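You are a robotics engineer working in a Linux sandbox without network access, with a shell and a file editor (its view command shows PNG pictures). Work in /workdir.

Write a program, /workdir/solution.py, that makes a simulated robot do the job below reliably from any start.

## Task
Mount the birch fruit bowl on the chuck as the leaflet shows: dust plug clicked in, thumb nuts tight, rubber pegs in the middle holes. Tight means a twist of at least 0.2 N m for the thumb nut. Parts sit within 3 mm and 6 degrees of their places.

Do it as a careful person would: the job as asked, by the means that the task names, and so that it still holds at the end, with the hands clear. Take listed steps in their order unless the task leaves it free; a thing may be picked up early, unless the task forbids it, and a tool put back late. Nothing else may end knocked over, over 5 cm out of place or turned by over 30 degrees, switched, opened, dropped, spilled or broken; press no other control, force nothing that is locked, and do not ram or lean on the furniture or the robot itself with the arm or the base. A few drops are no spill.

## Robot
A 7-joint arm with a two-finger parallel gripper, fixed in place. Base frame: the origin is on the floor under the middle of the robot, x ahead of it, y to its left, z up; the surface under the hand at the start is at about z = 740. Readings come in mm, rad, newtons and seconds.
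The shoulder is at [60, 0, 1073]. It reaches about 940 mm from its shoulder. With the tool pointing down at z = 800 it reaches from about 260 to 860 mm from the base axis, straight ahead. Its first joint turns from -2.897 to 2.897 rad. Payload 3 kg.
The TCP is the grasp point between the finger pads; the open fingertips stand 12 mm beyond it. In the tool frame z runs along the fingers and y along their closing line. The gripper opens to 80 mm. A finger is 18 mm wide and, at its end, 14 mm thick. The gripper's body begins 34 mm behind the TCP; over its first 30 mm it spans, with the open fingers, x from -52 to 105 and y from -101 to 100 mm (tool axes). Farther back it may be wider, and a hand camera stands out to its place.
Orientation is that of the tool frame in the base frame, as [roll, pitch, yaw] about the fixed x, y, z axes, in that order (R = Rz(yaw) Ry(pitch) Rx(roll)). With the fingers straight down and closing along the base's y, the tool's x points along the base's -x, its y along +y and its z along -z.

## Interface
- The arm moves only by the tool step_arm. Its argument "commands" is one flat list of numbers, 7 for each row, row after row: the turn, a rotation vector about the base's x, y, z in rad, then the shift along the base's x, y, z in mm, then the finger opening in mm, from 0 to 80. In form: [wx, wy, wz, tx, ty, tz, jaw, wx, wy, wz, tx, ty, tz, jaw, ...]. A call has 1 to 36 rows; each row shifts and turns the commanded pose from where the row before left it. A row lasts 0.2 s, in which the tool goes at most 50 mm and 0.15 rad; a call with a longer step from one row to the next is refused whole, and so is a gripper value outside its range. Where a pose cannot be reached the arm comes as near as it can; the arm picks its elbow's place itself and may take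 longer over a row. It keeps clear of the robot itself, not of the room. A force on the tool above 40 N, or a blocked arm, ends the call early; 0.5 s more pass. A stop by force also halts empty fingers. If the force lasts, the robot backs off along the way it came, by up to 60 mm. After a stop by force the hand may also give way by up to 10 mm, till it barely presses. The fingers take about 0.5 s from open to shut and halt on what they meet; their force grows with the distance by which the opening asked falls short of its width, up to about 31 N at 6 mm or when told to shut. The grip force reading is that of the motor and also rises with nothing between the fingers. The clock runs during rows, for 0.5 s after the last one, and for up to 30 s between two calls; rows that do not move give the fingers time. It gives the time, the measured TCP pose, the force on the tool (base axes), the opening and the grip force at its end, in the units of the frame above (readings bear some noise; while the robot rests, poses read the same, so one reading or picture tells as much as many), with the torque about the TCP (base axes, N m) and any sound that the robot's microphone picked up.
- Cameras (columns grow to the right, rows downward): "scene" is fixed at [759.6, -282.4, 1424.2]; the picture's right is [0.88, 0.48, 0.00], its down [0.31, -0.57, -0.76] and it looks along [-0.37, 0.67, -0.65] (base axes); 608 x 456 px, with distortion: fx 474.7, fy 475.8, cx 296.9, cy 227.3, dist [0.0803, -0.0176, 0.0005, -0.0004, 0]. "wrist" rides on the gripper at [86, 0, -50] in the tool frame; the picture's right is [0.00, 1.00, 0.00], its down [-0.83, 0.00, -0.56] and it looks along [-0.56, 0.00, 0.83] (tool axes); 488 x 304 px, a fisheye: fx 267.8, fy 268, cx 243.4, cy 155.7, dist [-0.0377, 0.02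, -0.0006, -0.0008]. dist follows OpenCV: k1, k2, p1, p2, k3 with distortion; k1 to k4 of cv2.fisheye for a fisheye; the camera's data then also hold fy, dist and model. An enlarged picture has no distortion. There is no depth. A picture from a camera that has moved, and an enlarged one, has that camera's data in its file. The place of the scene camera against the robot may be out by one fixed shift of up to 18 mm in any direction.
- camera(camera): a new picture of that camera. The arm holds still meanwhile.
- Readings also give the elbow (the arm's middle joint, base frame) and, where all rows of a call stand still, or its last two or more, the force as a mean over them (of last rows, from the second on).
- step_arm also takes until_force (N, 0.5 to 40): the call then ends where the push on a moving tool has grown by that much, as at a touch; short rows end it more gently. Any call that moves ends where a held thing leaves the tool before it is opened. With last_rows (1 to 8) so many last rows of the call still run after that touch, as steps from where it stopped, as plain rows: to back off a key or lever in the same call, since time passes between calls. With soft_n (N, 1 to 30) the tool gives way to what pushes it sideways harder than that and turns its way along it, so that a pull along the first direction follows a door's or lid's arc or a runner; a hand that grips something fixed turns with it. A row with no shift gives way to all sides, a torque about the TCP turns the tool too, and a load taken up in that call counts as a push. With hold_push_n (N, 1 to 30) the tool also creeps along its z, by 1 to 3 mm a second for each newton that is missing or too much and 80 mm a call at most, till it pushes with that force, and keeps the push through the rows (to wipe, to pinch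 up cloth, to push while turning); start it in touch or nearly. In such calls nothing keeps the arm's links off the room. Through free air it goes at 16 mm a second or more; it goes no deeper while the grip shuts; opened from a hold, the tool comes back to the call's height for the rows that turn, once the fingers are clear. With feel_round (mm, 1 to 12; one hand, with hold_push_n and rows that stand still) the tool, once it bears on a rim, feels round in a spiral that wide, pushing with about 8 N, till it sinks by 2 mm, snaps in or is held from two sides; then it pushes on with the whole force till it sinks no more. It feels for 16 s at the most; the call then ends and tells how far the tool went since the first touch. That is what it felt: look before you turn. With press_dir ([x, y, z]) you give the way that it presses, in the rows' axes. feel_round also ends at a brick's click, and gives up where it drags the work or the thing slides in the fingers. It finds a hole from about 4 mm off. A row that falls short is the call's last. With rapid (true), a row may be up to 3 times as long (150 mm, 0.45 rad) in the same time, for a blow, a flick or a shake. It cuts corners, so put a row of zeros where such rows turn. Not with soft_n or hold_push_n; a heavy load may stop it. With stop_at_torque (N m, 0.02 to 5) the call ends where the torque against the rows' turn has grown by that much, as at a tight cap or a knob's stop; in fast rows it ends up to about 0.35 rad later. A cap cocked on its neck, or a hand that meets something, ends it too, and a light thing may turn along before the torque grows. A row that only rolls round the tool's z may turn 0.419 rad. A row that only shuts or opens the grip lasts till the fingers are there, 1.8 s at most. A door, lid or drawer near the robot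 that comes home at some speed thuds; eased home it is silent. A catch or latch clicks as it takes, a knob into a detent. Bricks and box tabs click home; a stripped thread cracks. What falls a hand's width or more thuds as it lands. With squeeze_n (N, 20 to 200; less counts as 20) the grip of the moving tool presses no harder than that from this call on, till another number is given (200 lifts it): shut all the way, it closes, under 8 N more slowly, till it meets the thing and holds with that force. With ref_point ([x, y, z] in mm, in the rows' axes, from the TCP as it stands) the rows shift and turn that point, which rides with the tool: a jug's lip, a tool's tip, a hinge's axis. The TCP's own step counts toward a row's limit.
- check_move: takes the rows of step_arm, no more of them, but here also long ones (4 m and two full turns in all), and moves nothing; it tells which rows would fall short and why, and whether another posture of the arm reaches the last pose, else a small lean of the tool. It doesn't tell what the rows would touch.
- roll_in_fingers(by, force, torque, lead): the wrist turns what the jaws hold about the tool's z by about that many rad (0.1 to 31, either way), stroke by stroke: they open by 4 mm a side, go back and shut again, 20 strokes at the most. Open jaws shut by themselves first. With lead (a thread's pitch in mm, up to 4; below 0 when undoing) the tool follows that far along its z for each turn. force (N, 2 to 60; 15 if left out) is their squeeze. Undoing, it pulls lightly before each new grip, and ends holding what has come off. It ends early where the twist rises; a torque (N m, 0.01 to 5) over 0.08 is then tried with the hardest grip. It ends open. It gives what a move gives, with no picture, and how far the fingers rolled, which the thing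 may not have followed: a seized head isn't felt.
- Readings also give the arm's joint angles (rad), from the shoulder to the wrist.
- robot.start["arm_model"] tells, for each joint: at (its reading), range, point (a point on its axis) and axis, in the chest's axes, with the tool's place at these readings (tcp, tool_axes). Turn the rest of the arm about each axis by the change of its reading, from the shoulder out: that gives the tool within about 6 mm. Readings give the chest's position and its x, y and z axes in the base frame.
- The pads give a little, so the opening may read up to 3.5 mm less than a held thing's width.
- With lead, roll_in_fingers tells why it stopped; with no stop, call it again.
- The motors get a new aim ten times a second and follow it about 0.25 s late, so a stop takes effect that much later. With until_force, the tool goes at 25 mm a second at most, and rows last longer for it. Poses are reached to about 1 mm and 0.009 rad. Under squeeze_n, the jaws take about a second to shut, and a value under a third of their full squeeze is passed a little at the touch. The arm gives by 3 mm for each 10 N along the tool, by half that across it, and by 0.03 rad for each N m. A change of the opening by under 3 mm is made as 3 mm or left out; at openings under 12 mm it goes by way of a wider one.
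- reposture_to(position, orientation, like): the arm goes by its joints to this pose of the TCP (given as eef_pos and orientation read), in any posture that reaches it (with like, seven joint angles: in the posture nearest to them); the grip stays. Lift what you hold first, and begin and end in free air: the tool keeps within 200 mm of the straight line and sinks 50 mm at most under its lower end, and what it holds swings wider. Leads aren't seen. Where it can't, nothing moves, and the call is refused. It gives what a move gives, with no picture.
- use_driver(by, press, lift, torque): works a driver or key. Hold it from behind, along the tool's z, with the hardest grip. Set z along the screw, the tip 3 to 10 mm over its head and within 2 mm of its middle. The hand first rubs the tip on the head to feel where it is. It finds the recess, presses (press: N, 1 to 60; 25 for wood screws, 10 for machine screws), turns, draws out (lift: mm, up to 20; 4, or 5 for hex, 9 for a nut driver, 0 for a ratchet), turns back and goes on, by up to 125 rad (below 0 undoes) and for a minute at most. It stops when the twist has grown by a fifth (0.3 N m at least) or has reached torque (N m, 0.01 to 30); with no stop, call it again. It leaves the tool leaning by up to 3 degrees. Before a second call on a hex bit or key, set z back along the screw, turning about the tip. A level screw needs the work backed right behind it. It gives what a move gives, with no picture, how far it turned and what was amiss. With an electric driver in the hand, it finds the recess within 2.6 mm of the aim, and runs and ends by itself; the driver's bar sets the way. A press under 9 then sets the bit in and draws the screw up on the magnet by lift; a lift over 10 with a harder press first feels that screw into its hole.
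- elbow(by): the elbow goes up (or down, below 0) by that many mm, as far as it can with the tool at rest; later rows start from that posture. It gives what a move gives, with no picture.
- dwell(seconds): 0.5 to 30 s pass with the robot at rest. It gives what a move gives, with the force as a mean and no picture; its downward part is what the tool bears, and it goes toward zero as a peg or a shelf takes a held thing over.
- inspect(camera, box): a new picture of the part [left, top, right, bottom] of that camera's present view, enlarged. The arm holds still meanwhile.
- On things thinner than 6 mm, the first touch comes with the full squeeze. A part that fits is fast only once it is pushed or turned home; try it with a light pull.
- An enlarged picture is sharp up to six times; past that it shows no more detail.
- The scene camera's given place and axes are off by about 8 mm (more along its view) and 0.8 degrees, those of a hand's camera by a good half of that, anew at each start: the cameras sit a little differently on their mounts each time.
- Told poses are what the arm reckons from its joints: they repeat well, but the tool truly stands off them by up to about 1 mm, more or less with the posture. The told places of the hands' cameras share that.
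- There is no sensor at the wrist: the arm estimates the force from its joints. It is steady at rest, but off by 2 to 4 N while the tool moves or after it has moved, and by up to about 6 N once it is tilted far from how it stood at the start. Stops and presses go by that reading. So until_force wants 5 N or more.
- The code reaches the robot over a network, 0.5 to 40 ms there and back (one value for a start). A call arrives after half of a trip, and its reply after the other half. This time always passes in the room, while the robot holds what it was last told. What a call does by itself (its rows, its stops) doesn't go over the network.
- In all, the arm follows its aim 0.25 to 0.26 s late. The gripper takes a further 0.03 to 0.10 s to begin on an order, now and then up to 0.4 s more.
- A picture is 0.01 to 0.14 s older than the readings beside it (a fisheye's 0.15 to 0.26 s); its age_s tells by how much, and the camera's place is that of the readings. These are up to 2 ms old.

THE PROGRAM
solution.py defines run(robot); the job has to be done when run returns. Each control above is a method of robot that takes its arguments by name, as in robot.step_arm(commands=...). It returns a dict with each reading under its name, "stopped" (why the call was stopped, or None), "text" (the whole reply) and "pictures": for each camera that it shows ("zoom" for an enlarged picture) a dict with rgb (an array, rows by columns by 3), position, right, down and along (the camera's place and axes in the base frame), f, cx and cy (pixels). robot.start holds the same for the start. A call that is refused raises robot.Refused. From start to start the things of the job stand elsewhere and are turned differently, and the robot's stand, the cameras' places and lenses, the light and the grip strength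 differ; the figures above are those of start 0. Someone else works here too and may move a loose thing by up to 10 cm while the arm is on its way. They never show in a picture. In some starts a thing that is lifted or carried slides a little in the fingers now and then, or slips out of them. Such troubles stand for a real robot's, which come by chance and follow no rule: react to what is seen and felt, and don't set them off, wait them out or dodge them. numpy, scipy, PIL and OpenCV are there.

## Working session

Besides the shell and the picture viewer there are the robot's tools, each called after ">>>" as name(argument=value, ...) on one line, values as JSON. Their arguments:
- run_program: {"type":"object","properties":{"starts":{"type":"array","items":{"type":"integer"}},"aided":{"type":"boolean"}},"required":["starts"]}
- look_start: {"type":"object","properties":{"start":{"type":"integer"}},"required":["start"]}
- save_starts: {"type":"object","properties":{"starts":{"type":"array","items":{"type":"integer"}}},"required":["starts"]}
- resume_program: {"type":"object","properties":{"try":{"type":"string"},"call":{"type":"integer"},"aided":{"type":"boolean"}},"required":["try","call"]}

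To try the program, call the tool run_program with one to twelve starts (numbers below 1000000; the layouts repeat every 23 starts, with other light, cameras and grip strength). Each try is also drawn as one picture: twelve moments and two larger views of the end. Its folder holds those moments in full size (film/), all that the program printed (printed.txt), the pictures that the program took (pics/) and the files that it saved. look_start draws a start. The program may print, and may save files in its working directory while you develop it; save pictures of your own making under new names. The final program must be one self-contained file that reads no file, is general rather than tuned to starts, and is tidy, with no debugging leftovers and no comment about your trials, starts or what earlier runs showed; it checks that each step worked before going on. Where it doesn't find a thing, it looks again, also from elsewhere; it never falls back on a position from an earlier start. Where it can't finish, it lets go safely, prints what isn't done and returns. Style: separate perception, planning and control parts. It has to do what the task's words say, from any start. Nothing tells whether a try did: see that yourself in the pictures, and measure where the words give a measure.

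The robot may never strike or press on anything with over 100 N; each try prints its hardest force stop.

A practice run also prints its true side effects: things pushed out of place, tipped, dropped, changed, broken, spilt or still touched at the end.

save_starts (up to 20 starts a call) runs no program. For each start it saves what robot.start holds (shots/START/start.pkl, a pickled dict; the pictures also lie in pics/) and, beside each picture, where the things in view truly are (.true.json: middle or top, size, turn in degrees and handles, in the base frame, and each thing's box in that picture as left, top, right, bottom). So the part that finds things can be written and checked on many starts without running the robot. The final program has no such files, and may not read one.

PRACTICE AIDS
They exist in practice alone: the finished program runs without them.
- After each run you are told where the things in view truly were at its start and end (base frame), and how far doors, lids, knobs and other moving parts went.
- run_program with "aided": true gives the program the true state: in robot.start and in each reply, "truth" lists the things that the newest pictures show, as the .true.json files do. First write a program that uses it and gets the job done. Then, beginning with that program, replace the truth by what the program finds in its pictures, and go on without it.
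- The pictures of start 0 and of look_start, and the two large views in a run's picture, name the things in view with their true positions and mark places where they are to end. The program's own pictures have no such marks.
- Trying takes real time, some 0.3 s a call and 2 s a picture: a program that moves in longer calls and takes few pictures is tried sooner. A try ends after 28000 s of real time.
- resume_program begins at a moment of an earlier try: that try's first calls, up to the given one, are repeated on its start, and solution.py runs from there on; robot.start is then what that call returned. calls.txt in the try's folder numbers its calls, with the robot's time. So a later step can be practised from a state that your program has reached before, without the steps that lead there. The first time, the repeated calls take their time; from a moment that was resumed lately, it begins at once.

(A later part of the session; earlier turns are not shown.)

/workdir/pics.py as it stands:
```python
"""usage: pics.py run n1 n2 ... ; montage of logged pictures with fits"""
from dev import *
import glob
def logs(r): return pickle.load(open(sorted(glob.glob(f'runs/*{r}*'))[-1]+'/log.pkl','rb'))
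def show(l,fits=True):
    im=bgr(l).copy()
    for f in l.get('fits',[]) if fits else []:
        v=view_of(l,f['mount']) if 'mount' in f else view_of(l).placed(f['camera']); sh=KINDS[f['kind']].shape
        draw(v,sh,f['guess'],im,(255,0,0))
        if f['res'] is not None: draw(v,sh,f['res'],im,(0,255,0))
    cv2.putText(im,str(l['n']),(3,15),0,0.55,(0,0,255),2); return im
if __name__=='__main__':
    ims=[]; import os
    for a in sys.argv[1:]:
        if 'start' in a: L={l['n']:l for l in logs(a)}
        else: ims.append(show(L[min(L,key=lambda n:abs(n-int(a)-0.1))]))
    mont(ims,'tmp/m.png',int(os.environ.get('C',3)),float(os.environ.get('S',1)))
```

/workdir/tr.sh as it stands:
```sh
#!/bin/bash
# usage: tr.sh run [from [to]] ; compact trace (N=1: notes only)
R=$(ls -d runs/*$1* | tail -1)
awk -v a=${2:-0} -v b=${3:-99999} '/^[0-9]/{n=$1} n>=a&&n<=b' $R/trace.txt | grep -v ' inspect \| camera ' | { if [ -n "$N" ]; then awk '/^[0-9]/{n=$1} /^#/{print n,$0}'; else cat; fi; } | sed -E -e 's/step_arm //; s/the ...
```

>>> run_program(starts=[116,117,118,120,121,123,124,125], aided=true)

```text
start 116: the program ran to its end; ended at 385 s after 221 calls; force stops 0; side effects: none; picture: runs/041_start116/film.png
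truly, at the start (base frame, mm): jaw plate middle [263.0, 417.0, 750.0], turned 162.0 degrees; jaw plate middle [432.0, 568.0, 750.0], turned -40.0 degrees; jaw plate middle [312.0, 725.0, 750.0], turned 32.0 degrees; jaw plate middle [147.0, 581.0, 750.0], turned -30.0 degrees; rubber peg middle [714.0, 57.0, 761.0], turned -45.0 degrees; rubber peg middle [747.0, 24.0, 761.0], turned -45.0 degrees; rubber peg middle [750.0, 92.0, 761.0], turned -45.0 degrees; rubber peg middle [782.0, 59.0, 761.0], turned -45.0 degrees; rubber peg middle [785.0, 127.0, 761.0], turned -45.0 degrees; rubber peg middle [817.0, 95.0, 761.0], turned -45.0 degrees; rubber peg middle [820.0, 163.0, 761.0], turned -45.0 degrees; rubber peg middle [853.0, 130.0, 761.0], turned -45.0 degrees; birch fruit bowl middle [705.0, 286.0, 772.0], turned -57.0 degrees; dust plug middle [369.0, 245.0, 753.0], turned -55.0 degrees; thumb nut middle [542.0, 216.0, 752.0], turned 103.0 degrees; thumb nut middle [594.0, 171.0, 752.0], turned -42.0 degrees
truly, at the end (base frame, mm): jaw plate middle [263.0, 417.0, 750.0], turned 162.0 degrees; jaw plate middle [432.0, 568.0, 750.0], turned -40.0 degrees; jaw plate middle [312.0, 725.0, 750.0], turned 32.0 degrees; jaw plate middle [147.0, 581.0, 750.0], turned -30.0 degrees; rubber peg middle [714.0, 57.0, 761.0], turned -45.0 degrees; rubber peg middle [747.0, 24.0, 761.0], turned -45.0 degrees; rubber peg middle [750.0, 92.0, 761.0], turned -45.0 degrees; rubber peg middle [782.0, 59.0, 761.0], turned -45.0 degrees; rubber peg middle [785.0, 127.0, 761.0], turned -45.0 degrees; rubber peg middle [817.0, 95.0, 761.0], turned -45.0 degrees; rubber peg middle [820.0, 163.0, 761.0], turned -45.0 degrees; rubber peg middle [853.0, 130.0, 761.0], turned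 -45.0 degrees; birch fruit bowl middle [705.0, 286.0, 772.0], turned -57.0 degrees; dust plug middle [495.0, 382.0, 820.0], turned -72.0 degrees; thumb nut middle [542.0, 216.0, 752.0], turned 103.0 degrees; thumb nut middle [594.0, 171.0, 752.0], turned -42.0 degrees
[92] Trouble: a dust plug slipped out of the fingers.
[126] Trouble: no settled way was found to take a dust plug.
[152] Trouble: no settled way was found to take a dust plug.
[211] Trouble: a joint of the arm would come to its end on the way.
[212] Trouble: a joint of the arm would come to its end on the way.
[213] Trouble: a joint of the arm would come to its end on the way.
[214] Trouble: a joint of the arm would come to its end on the way.
[215] Trouble: a joint of the arm would come to its end on the way.
[216] Trouble: a joint of the arm would come to its end on the way.
[217] Trouble: a joint of the arm would come to its end on the way.
[218] Trouble: a joint of the arm would come to its end on the way.
[218] Stopped: too many tries have failed. Not done: jaw plate.

start 117: the program ran to its end; ended at 485 s after 281 calls; force stops 0; side effects: none; picture: runs/041_start117/film.png
truly, at the start (base frame, mm): jaw plate middle [223.0, 448.0, 750.0], turned -42.0 degrees; jaw plate middle [326.0, 734.0, 750.0], turned -132.0 degrees; jaw plate middle [143.0, 809.0, 750.0], turned -46.0 degrees; jaw plate middle [42.0, 640.0, 750.0], turned -111.0 degrees; rubber peg middle [608.0, 163.0, 761.0], turned -45.0 degrees; rubber peg middle [641.0, 130.0, 761.0], turned -45.0 degrees; rubber peg middle [643.0, 198.0, 761.0], turned -45.0 degrees; rubber peg middle [676.0, 165.0, 761.0], turned -45.0 degrees; rubber peg middle [679.0, 233.0, 761.0], turned -45.0 degrees; rubber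 peg middle [711.0, 201.0, 761.0], turned -45.0 degrees; rubber peg middle [714.0, 269.0, 761.0], turned -45.0 degrees; rubber peg middle [747.0, 236.0, 761.0], turned -45.0 degrees; birch fruit bowl middle [555.0, 443.0, 772.0], turned -21.0 degrees; dust plug middle [308.0, 365.0, 753.0], turned -45.0 degrees; thumb nut middle [401.0, 326.0, 752.0], turned -48.0 degrees; thumb nut middle [355.0, 394.0, 752.0], turned 130.0 degrees
truly, at the end (base frame, mm): jaw plate middle [389.0, 559.0, 832.0], turned 90.0 degrees; jaw plate middle [460.0, 488.0, 832.0], turned -1.0 degrees; jaw plate middle [389.0, 417.0, 832.0], turned -90.0 degrees; jaw plate middle [318.0, 488.0, 832.0], turned -180.0 degrees; rubber peg middle [608.0, 163.0, 761.0], turned -45.0 degrees; rubber peg middle [641.0, 130.0, 761.0], turned -45.0 degrees; rubber peg middle [643.0, 198.0, 761.0], turned -45.0 degrees; rubber peg middle [676.0, 165.0, 761.0], turned -45.0 degrees; rubber peg middle [679.0, 233.0, 761.0], turned -45.0 degrees; rubber peg middle [711.0, 201.0, 761.0], turned -45.0 degrees; rubber peg middle [714.0, 269.0, 761.0], turned -45.0 degrees; rubber peg middle [747.0, 236.0, 761.0], turned -45.0 degrees; birch fruit bowl middle [555.0, 443.0, 772.0], turned -21.0 degrees; dust plug middle [389.0, 488.0, 820.0], turned -117.0 degrees; thumb nut middle [354.0, 272.0, 752.0], turned -71.0 degrees; thumb nut middle [533.0, 273.0, 752.0], turned -118.0 degrees
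[119] Trouble: a dust plug slipped out of the fingers.
[211] Trouble: a jaw plate slipped out of the fingers.
[278] The bowl is mounted.

start 118: the program ran to its end; ended at 4496 s after 2185 calls; force stops 0; side effects: none; picture: runs/041_start118/film.png
truly, at the start (base frame, mm): jaw plate middle [289.0, 398.0, 750.0], turned -139.0 degrees; jaw plate middle [351.0, 661.0, 750.0], turned -131.0 degrees; jaw plate middle [263.0, 847.0, 750.0], turned -31.0 degrees; jaw plate middle [148.0, 604.0, 750.0], turned -7.0 degrees; rubber peg middle [643.0, 127.0, 761.0], turned -45.0 degrees; rubber peg middle [676.0, 95.0, 761.0], turned -45.0 degrees; rubber peg middle [679.0, 163.0, 761.0], turned -45.0 degrees; rubber peg middle [711.0, 130.0, 761.0], turned -45.0 degrees; rubber peg middle [714.0, 198.0, 761.0], turned -45.0 degrees; rubber peg middle [747.0, 165.0, 761.0], turned -45.0 degrees; rubber peg middle [750.0, 233.0, 761.0], turned -45.0 degrees; rubber peg middle [782.0, 201.0, 761.0], turned -45.0 degrees; birch fruit bowl middle [586.0, 304.0, 772.0], turned -53.0 degrees; dust plug middle [340.0, 259.0, 753.0], turned 46.0 degrees; thumb nut middle [401.0, 317.0, 752.0], turned -30.0 degrees; thumb nut middle [397.0, 250.0, 752.0], turned -31.0 degrees
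truly, at the end (base frame, mm): jaw plate middle [495.0, 453.0, 832.0], turned 0.0 degrees; jaw plate middle [391.0, 594.0, 751.0], turned -58.0 degrees; jaw plate middle [424.0, 382.0, 832.0], turned -90.0 degrees; jaw plate middle [353.0, 453.0, 832.0], turned 180.0 degrees; rubber peg middle [643.0, 127.0, 761.0], turned -45.0 degrees; rubber peg middle [676.0, 95.0, 761.0], turned -45.0 degrees; rubber peg middle [679.0, 163.0, 761.0], turned -45.0 degrees; rubber peg middle [711.0, 130.0, 761.0], turned -45.0 degrees; rubber peg middle [714.0, 198.0, 761.0], turned -45.0 degrees; rubber peg middle [747.0, 165.0, 761.0], turned -45.0 degrees; rubber peg middle [750.0, 233.0, 761.0], turned -45.0 degrees; rubber peg middle [782.0, 201.0, 761.0], turned -45.0 degrees; birch fruit bowl middle [586.0, 304.0, 772.0], turned -53.0 degrees; dust plug middle [424.0, 453.0, 820.0], turned 122.0 degrees; thumb nut middle [433.0, 194.0, 752.0], turned -37.0 degrees; thumb nut middle [397.0, 250.0, 752.0], turned -31.0 degrees
[107] Trouble: a dust plug is no longer where it was seen.
[120] Trouble: a dust plug slipped out of the fingers.
[185] Trouble: a jaw plate slipped out of the fingers.
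[693] Trouble: a jaw plate was not found.
[906] Trouble: a jaw plate was not found.
[1122] Trouble: a jaw plate was not found.
[1336] Trouble: a jaw plate was not found.
[1543] Trouble: a jaw plate was not found.
[1753] Trouble: a jaw plate was not found.
[1968] Trouble: a jaw plate was not found.
[2182] Trouble: a jaw plate was not found.
[2182] Stopped: too many tries have failed. Not done: jaw plate.

start 120: the program ran to its end; ended at 785 s after 336 calls; force stops 0; side effects: none; picture: runs/041_start120/film.png
truly, at the start (base frame, mm): jaw plate middle [252.0, 442.0, 750.0], turned 109.0 degrees; jaw plate middle [452.0, 535.0, 750.0], turned 36.0 degrees; jaw plate middle [287.0, 727.0, 750.0], turned 18.0 degrees; jaw plate middle [78.0, 563.0, 750.0], turned -174.0 degrees; rubber peg middle [643.0, 57.0, 761.0], turned -45.0 degrees; rubber peg middle [676.0, 24.0, 761.0], turned -45.0 degrees; rubber peg middle [679.0, 92.0, 761.0], turned -45.0 degrees; rubber peg middle [711.0, 59.0, 761.0], turned -45.0 degrees; rubber peg middle [714.0, 127.0, 761.0], turned -45.0 degrees; rubber peg middle [747.0, 95.0, 761.0], turned -45.0 degrees; rubber peg middle [750.0, 163.0, 761.0], turned -45.0 degrees; rubber peg middle [782.0, 130.0, 761.0], turned -45.0 degrees; birch fruit bowl middle [611.0, 236.0, 772.0], turned -48.0 degrees; dust plug middle [284.0, 295.0, 753.0], turned 92.0 degrees; thumb nut middle [402.0, 279.0, 752.0], turned -34.0 degrees; thumb nut middle [362.0, 335.0, 752.0], turned 34.0 degrees
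truly, at the end (base frame, mm): jaw plate middle [495.0, 382.0, 832.0], turned 0.0 degrees; jaw plate middle [424.0, 453.0, 832.0], turned 89.0 degrees; jaw plate middle [354.0, 382.0, 832.0], turned -180.0 degrees; jaw plate middle [424.0, 311.0, 832.0], turned -90.0 degrees; rubber peg middle [643.0, 57.0, 761.0], turned -45.0 degrees; rubber peg middle [676.0, 24.0, 761.0], turned -45.0 degrees; rubber peg middle [679.0, 92.0, 761.0], turned -45.0 degrees; rubber peg middle [711.0, 59.0, 761.0], turned -45.0 degrees; rubber peg middle [714.0, 127.0, 761.0], turned -45.0 degrees; rubber peg middle [747.0, 95.0, 761.0], turned -45.0 degrees; rubber peg middle [750.0, 163.0, 761.0], turned -45.0 degrees; rubber peg middle [782.0, 130.0, 761.0], turned -45.0 degrees; birch fruit bowl middle [611.0, 236.0, 772.0], turned -48.0 degrees; dust plug middle [424.0, 382.0, 820.0], turned 155.0 degrees; thumb nut middle [524.0, 107.0, 752.0], turned -4.0 degrees; thumb nut middle [404.0, 137.0, 752.0], turned -148.0 degrees
[91] Trouble: a dust plug slipped out of the fingers.
[98] Trouble: a dust plug is no longer where it was seen.
[112] Trouble: a dust plug is no longer where it was seen.
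[131] Trouble: no settled way was found to take a dust plug.
[146] Trouble: no settled way was found to take a dust plug.
[153] Trouble: a dust plug is no longer where it was seen.
[172] Trouble: no settled way was found to take a dust plug.
[282] Trouble: a jaw plate slipped out of the fingers.
[333] The bowl is mounted.

start 121: the program ran to its end; ended at 517 s after 284 calls; force stops 0; side effects: none; picture: runs/041_start121/film.png
truly, at the start (base frame, mm): jaw plate middle [349.0, 150.0, 750.0], turned -151.0 degrees; jaw plate middle [558.0, 192.0, 750.0], turned -74.0 degrees; jaw plate middle [690.0, 396.0, 750.0], turned -127.0 degrees; jaw plate middle [488.0, 380.0, 750.0], turned 171.0 degrees; rubber peg middle [445.0, -365.0, 761.0], turned -90.0 degrees; rubber peg middle [445.0, -411.0, 761.0], turned -90.0 degrees; rubber peg middle [495.0, -365.0, 761.0], turned -90.0 degrees; rubber peg middle [495.0, -411.0, 761.0], turned -90.0 degrees; rubber peg middle [545.0, -365.0, 761.0], turned -90.0 degrees; rubber peg middle [545.0, -411.0, 761.0], turned -90.0 degrees; rubber peg middle [595.0, -365.0, 761.0], turned -90.0 degrees; rubber peg middle [595.0, -411.0, 761.0], turned -90.0 degrees; birch fruit bowl middle [584.0, -227.0, 772.0], turned -89.0 degrees; dust plug middle [322.0, 8.0, 753.0], turned -95.0 degrees; thumb nut middle [402.0, -6.0, 752.0], turned 158.0 degrees; thumb nut middle [448.0, -118.0, 752.0], turned -80.0 degrees
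truly, at the end (base frame, mm): jaw plate middle [570.0, -30.0, 832.0], turned -45.0 degrees; jaw plate middle [470.0, 70.0, 832.0], turned 135.0 degrees; jaw plate middle [570.0, 70.0, 832.0], turned 45.0 degrees; jaw plate middle [470.0, -30.0, 832.0], turned -136.0 degrees; rubber peg middle [445.0, -365.0, 761.0], turned -90.0 degrees; rubber peg middle [445.0, -411.0, 761.0], turned -90.0 degrees; rubber peg middle [495.0, -365.0, 761.0], turned -90.0 degrees; rubber peg middle [495.0, -411.0, 761.0], turned -90.0 degrees; rubber peg middle [545.0, -365.0, 761.0], turned -90.0 degrees; rubber peg middle [545.0, -411.0, 761.0], turned -90.0 degrees; rubber peg middle [595.0, -365.0, 761.0], turned -90.0 degrees; rubber peg middle [595.0, -411.0, 761.0], turned -90.0 degrees; birch fruit bowl middle [584.0, -227.0, 772.0], turned -89.0 degrees; dust plug middle [520.0, 20.0, 820.0], turned 88.0 degrees; thumb nut middle [394.0, 255.0, 752.0], turned -172.0 degrees; thumb nut middle [395.0, -210.0, 752.0], turned -162.0 degrees
[80] Trouble: a dust plug slipped out of the fingers.
[189] Trouble: a jaw plate slipped out of the fingers.
[281] The bowl is mounted.

start 123: the program ran to its end; ended at 1067 s after 644 calls; force stops 0; side effects: none; picture: runs/041_start123/film.png
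truly, at the start (base frame, mm): jaw plate middle [256.0, 420.0, 750.0], turned 39.0 degrees; jaw plate middle [401.0, 549.0, 750.0], turned 152.0 degrees; jaw plate middle [317.0, 768.0, 750.0], turned 5.0 degrees; jaw plate middle [153.0, 617.0, 750.0], turned 40.0 degrees; rubber peg middle [679.0, 92.0, 761.0], turned -45.0 degrees; rubber peg middle [711.0, 59.0, 761.0], turned -45.0 degrees; rubber peg middle [714.0, 127.0, 761.0], turned -45.0 degrees; rubber peg middle [747.0, 95.0, 761.0], turned -45.0 degrees; rubber peg middle [750.0, 163.0, 761.0], turned -45.0 degrees; rubber peg middle [782.0, 130.0, 761.0], turned -45.0 degrees; rubber peg middle [785.0, 198.0, 761.0], turned -45.0 degrees; rubber peg middle [817.0, 165.0, 761.0], turned -45.0 degrees; birch fruit bowl middle [650.0, 304.0, 772.0], turned -40.0 degrees; dust plug middle [358.0, 295.0, 753.0], turned 170.0 degrees; thumb nut middle [418.0, 242.0, 752.0], turned -45.0 degrees; thumb nut middle [480.0, 228.0, 752.0], turned -122.0 degrees
truly, at the end (base frame, mm): jaw plate middle [460.0, 488.0, 832.0], turned 90.0 degrees; jaw plate middle [459.0, 347.0, 832.0], turned -90.0 degrees; jaw plate middle [389.0, 417.0, 832.0], turned 179.0 degrees; jaw plate middle [530.0, 417.0, 832.0], turned -1.0 degrees; rubber peg middle [679.0, 92.0, 761.0], turned -45.0 degrees; rubber peg middle [711.0, 59.0, 761.0], turned -45.0 degrees; rubber peg middle [714.0, 127.0, 761.0], turned -45.0 degrees; rubber peg middle [747.0, 95.0, 761.0], turned -45.0 degrees; rubber peg middle [750.0, 163.0, 761.0], turned -45.0 degrees; rubber peg middle [782.0, 130.0, 761.0], turned -45.0 degrees; rubber peg middle [785.0, 198.0, 761.0], turned -45.0 degrees; rubber peg middle [817.0, 165.0, 761.0], turned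 -45.0 degrees; birch fruit bowl middle [650.0, 304.0, 772.0], turned -40.0 degrees; dust plug middle [460.0, 417.0, 820.0], turned 53.0 degrees; thumb nut middle [418.0, 242.0, 752.0], turned -45.0 degrees; thumb nut middle [480.0, 228.0, 752.0], turned -122.0 degrees
[124] Trouble: a dust plug slipped out of the fingers.
[131] Trouble: a dust plug is no longer where it was seen.
[193] Trouble: a jaw plate slipped out of the fingers.
[641] The bowl is mounted.

start 124: the program ran to its end; ended at 4616 s after 2226 calls; force stops 0; side effects: none; picture: runs/041_start124/film.png
truly, at the start (base frame, mm): jaw plate middle [277.0, 467.0, 750.0], turned 52.0 degrees; jaw plate middle [447.0, 643.0, 750.0], turned -139.0 degrees; jaw plate middle [334.0, 791.0, 750.0], turned -56.0 degrees; jaw plate middle [147.0, 633.0, 750.0], turned -136.0 degrees; rubber peg middle [714.0, 127.0, 761.0], turned -45.0 degrees; rubber peg middle [747.0, 95.0, 761.0], turned -45.0 degrees; rubber peg middle [750.0, 163.0, 761.0], turned -45.0 degrees; rubber peg middle [782.0, 130.0, 761.0], turned -45.0 degrees; rubber peg middle [785.0, 198.0, 761.0], turned -45.0 degrees; rubber peg middle [817.0, 165.0, 761.0], turned -45.0 degrees; rubber peg middle [820.0, 233.0, 761.0], turned -45.0 degrees; rubber peg middle [853.0, 201.0, 761.0], turned -45.0 degrees; birch fruit bowl middle [618.0, 357.0, 772.0], turned -39.0 degrees; dust plug middle [416.0, 399.0, 753.0], turned 68.0 degrees; thumb nut middle [454.0, 247.0, 752.0], turned -48.0 degrees; thumb nut middle [433.0, 206.0, 752.0], turned -52.0 degrees
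truly, at the end (base frame, mm): jaw plate middle [566.0, 452.0, 832.0], turned 0.0 degrees; jaw plate middle [419.0, 580.0, 751.0], turned -35.0 degrees; jaw plate middle [424.0, 453.0, 832.0], turned 180.0 degrees; jaw plate middle [495.0, 382.0, 832.0], turned -90.0 degrees; rubber peg middle [714.0, 127.0, 761.0], turned -45.0 degrees; rubber peg middle [747.0, 95.0, 761.0], turned -45.0 degrees; rubber peg middle [750.0, 163.0, 761.0], turned -45.0 degrees; rubber peg middle [782.0, 130.0, 761.0], turned -45.0 degrees; rubber peg middle [785.0, 198.0, 761.0], turned -45.0 degrees; rubber peg middle [817.0, 165.0, 761.0], turned -45.0 degrees; rubber peg middle [820.0, 233.0, 761.0], turned -45.0 degrees; rubber peg middle [853.0, 201.0, 761.0], turned -45.0 degrees; birch fruit bowl middle [618.0, 357.0, 772.0], turned -39.0 degrees; dust plug middle [495.0, 453.0, 820.0], turned 170.0 degrees; thumb nut middle [454.0, 247.0, 752.0], turned -48.0 degrees; thumb nut middle [433.0, 206.0, 752.0], turned -52.0 degrees
[126] Trouble: a dust plug slipped out of the fingers.
[162] Trouble: a jaw plate is no longer where it was seen.
[175] Trouble: a jaw plate slipped out of the fingers.
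[757] Trouble: a jaw plate was not found.
[970] Trouble: a jaw plate was not found.
[1178] Trouble: a jaw plate was not found.
[1386] Trouble: a jaw plate was not found.
[1597] Trouble: a jaw plate was not found.
[1804] Trouble: a jaw plate was not found.
[2013] Trouble: a jaw plate was not found.
[2223] Trouble: a jaw plate was not found.
[2223] Stopped: too many tries have failed. Not done: jaw plate.

start 125: the program ran to its end; ended at 470 s after 298 calls; force stops 0; side effects: none; picture: runs/041_start125/film.png
truly, at the start (base frame, mm): jaw plate middle [385.0, 49.0, 750.0], turned 83.0 degrees; jaw plate middle [598.0, 72.0, 750.0], turned 81.0 degrees; jaw plate middle [704.0, 335.0, 750.0], turned -59.0 degrees; jaw plate middle [384.0, 235.0, 750.0], turned -7.0 degrees; rubber peg middle [445.0, -465.0, 761.0], turned -90.0 degrees; rubber peg middle [445.0, -511.0, 761.0], turned -90.0 degrees; rubber peg middle [495.0, -465.0, 761.0], turned -90.0 degrees; rubber peg middle [495.0, -511.0, 761.0], turned -90.0 degrees; rubber peg middle [545.0, -465.0, 761.0], turned -90.0 degrees; rubber peg middle [545.0, -511.0, 761.0], turned -90.0 degrees; rubber peg middle [595.0, -465.0, 761.0], turned -90.0 degrees; rubber peg middle [595.0, -511.0, 761.0], turned -90.0 degrees; birch fruit bowl middle [586.0, -305.0, 772.0], turned -83.0 degrees; dust plug middle [350.0, -201.0, 753.0], turned -174.0 degrees; thumb nut middle [419.0, -101.0, 752.0], turned -60.0 degrees; thumb nut middle [375.0, -258.0, 752.0], turned -103.0 degrees
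truly, at the end (base frame, mm): jaw plate middle [570.0, -30.0, 832.0], turned 45.0 degrees; jaw plate middle [570.0, -130.0, 832.0], turned -45.0 degrees; jaw plate middle [470.0, -30.0, 832.0], turned 135.0 degrees; jaw plate middle [470.0, -130.0, 832.0], turned -135.0 degrees; rubber peg middle [445.0, -465.0, 761.0], turned -90.0 degrees; rubber peg middle [445.0, -511.0, 761.0], turned -90.0 degrees; rubber peg middle [495.0, -465.0, 761.0], turned -90.0 degrees; rubber peg middle [495.0, -511.0, 761.0], turned -90.0 degrees; rubber peg middle [545.0, -465.0, 761.0], turned -90.0 degrees; rubber peg middle [545.0, -511.0, 761.0], turned -90.0 degrees; rubber peg middle [595.0, -465.0, 761.0], turned -90.0 degrees; rubber peg middle [595.0, -511.0, 761.0], turned -90.0 degrees; birch fruit bowl middle [585.0, -308.0, 772.0], turned -83.0 degrees; dust plug middle [520.0, -80.0, 820.0], turned 26.0 degrees; thumb nut middle [409.0, -385.0, 752.0], turned -53.0 degrees; thumb nut middle [298.0, -307.0, 752.0], turned -103.0 degrees
[127] Trouble: a dust plug slipped out of the fingers.
[221] Trouble: a jaw plate slipped out of the fingers.
[295] The bowl is mounted.
```

```bash
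cd /workdir; N=1 W=110 ./tr.sh 041_start116 92 212 | grep -v "CHUCK\|PLACED\|INSERT\|HELD\|NEXT" | head -40; ./tr.sh 041_start116 200 213 | grep -v "^#" | cut -c1-210 | head -12
```

```text
92 # PRINT Trouble: a dust plug slipped out of the fingers.
94 # SIGHT dust plug True [419.59 323.99 744.87] 3.14 0.99/1.00x15
101 # SIGHT dust plug True [418.63 322.4 745.77] 3.14 1.00/1.00x1
107 # SIGHT dust plug True [419.42 323.5 746.36] 3.14 0.91/0.82x1
113 # SIGHT dust plug True [418.75 322.2 746.56] 3.14 1.00/1.00x1
119 # SIGHT dust plug True [419.3 323.16 746.48] 3.14 0.93/0.83x1
125 # SIGHT dust plug True [418.7 322.3 746.56] 3.14 1.00/1.00x1
125 # PRINT Trouble: no settled way was found to take a dust plug.
131 # SIGHT dust plug True [419.21 323.26 746.65] 3.14 0.92/0.83x1
136 # SIGHT dust plug True [418.4 322.67 746.58] 3.14 1.00/1.00x1
141 # SIGHT dust plug True [419.15 323.42 746.48] 3.14 0.92/0.84x1
146 # SIGHT dust plug True [418.22 322.34 746.63] 3.14 1.00/1.00x1
151 # SIGHT dust plug True [419.14 323.42 746.59] 3.14 0.92/0.84x1
151 # PRINT Trouble: no settled way was found to take a dust plug.
156 # SIGHT dust plug True [418.72 322.72 746.56] 3.14 1.00/1.00x1
156 # PLAN c255 pitch 0.75 w 2.9 -> 0.40 w 1.2 lean 1.99 out 0 to [415. 159. 763.]
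165 # LOWER short 3.5
167 # SIGHT dust plug True [414.17 154.26 757.22] 1.22 0.90/1.00x15
172 # SIGHT dust plug True [413.09 154.39 757.14] 1.14 0.96/1.00x1
172 # PLAN c34 pitch 0.75 w 1.1 -> 0.40 w 2.3 lean 0.01 out 0 to [417. 167. 766.]
181 # LOWER short 4.7
183 # SIGHT dust plug True [414.76 167.15 760.86] 0.01 0.96/1.00x1
188 # SIGHT dust plug True [415.36 167.4 760.64] 0.01 0.94/1.00x1
188 # PLAN c4 pitch 0.00 w 0.3 -> 0.01 w 1.8 lean 0.00 out 0 to [495. 383. 839.]
199 # LOWER short 0.5
211 # PRINT Trouble: a joint of the arm would come to its end on the way.
212 # PRINT Trouble: a joint of the arm would come to its end on the way.
200 2r d=[0.0,0.0,0.0] j=36 -> t 339.6 [495.0,382.0,839.9] F [-0.5,-2.5,-1.5] w 35.8 0.1 
201 5r d=[0.2,-0.9,55.0] j=36 -> t 341.1 [495.7,381.2,893.2] F [-1.3,-2.8,-1.2] w 35.8 0.0 
203 check_move 6r every row is in reach
204 14r d=[-0.4,1.2,-13.4] j=0 -> t 344.7 [495.6,382.7,879.5] F [-1.6,-3.6,1.6] w 0.0 18.2 
205 elbow {'by': 150} -> t 345.5 [495.4,382.4,879.5] F [-1.3,-3.9,0.6] w 0.0 17.9 ['out of reach,approached as far as the arm can: row 1']
206 3r d=[-0.1,-0.0,-21.1] j=0 -> t 346.7 [496.1,382.1,857.9] F [-1.8,-2.6,0.0] w 0.0 17.7 
207 18r d=[-0.8,0.3,-23.1] j=0 {'until_force': 20.0} -> t 350.6 [494.6,382.7,846.2] F [-0.8,-4.6,1.0] w 0.0 17.9 ['heard: snap',"stopped in row 17: FORCE"]
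208 1r d=[0.7,-0.3,28.6] j=0 -> t 351.3 [495.4,382.9,874.3] F [-1.0,-3.5,-2.9] w 0.0 18.6 
209 4r d=[-0.1,-0.5,15.5] j=43 -> t 352.6 [495.5,382.4,889.4] F [-1.1,-2.5,-2.6] w 42.7 0.0 
211 check_move 13r would fall short: row 3,4,5,6,7,8,9,10,11 (row 3: joint 1 at its end (1 is at the shoulder); short by 18.0 mm and 0.157 rad; another posture of the arm reaches the last pose)
212 check_move 13r would fall short: row 3,4,5,6,7,8,9,10,11 (row 3: joint 1 at its end (1 is at the shoulder); short by 26.0 mm and 0.175 rad; another posture of the arm reaches the last pose)
213 check_move 13r would fall short: row 3,4,5,6,7,8,9,10,11,12 (row 3: joint 1 at its end (1 is at the shoulder); short by 44.0 mm and 0.244 rad; another posture of the arm reaches the last pose)
```

```bash
cd /workdir && for r in 118:185 124:175 123:193; do s=${r%:*}; n=${r#*:}; N=1 W=90 ./tr.sh 041_start$s $((n-2)) $((n+12)) | head -9; done; C=4 python3 pics.py 041_start118 188 189 041_start124 178 179
```

```text
184 # DROPPED at [416.6 534.1 901.7]
185 # PRINT Trouble: a jaw plate slipped out of the fingers.
187 # SIGHT jaw plate False [388.48 602.55 756.25] 0.0 0.46/1.00x14
187 # SIGHT jaw plate False [409.48 560.55 756.25] 0.0 0.06/0.93x14
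187 # SIGHT jaw plate False [370.48 566.55 756.25] 0.0 0.06/0.85x14
187 # SIGHT jaw plate False [253.48 215.55 756.25] 0.0 0.17/0.98x14
187 # SIGHT jaw plate False [208.48 209.55 756.25] 0.0 0.05/1.00x14
187 # SIGHT jaw plate False [365.88 566.95 846.25] 0.0 0.08/1.00x14
187 # SIGHT jaw plate False [407.88 581.95 846.25] 0.0 0.05/1.00x14
174 # DROPPED at [510.8 548.8 900.2]
175 # PRINT Trouble: a jaw plate slipped out of the fingers.
177 # SIGHT jaw plate False [409.86 585.33 755.14] 0.0 0.49/1.00x14
177 # SIGHT jaw plate False [367.86 471.33 755.14] 0.0 0.12/1.00x14
177 # SIGHT jaw plate False [361.86 543.33 755.14] 0.0 0.09/0.99x14
177 # SIGHT jaw plate False [400.86 546.33 755.14] 0.0 0.07/1.00x14
177 # SIGHT jaw plate False [442.86 564.33 755.14] 0.0 0.08/1.00x14
177 # SIGHT jaw plate False [536.26 421.73 845.14] 0.0 0.16/0.94x14
177 # SIGHT jaw plate False [467.26 415.73 845.14] 0.0 0.20/0.90x14
192 # DROPPED at [431. 518.2 904.4]
193 # PRINT Trouble: a jaw plate slipped out of the fingers.
195 # SIGHT jaw plate False [486.34 537.41 755.79] 0.0 0.11/0.73x14
195 # SIGHT jaw plate False [543.34 219.41 755.79] 0.0 0.08/0.74x14
195 # SIGHT jaw plate False [144.34 894.41 755.79] 0.0 0.05/0.98x14
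195 # SIGHT jaw plate False [524.74 345.81 845.79] 0.0 0.09/1.00x14
195 # SIGHT jaw plate False [509.74 291.81 845.79] 0.0 0.06/0.99x14
195 # SIGHT jaw plate False [563.74 333.81 845.79] 0.0 0.09/0.97x14
195 # SIGHT jaw plate False [446.74 399.81 845.79] 0.0 0.13/0.98x14
```

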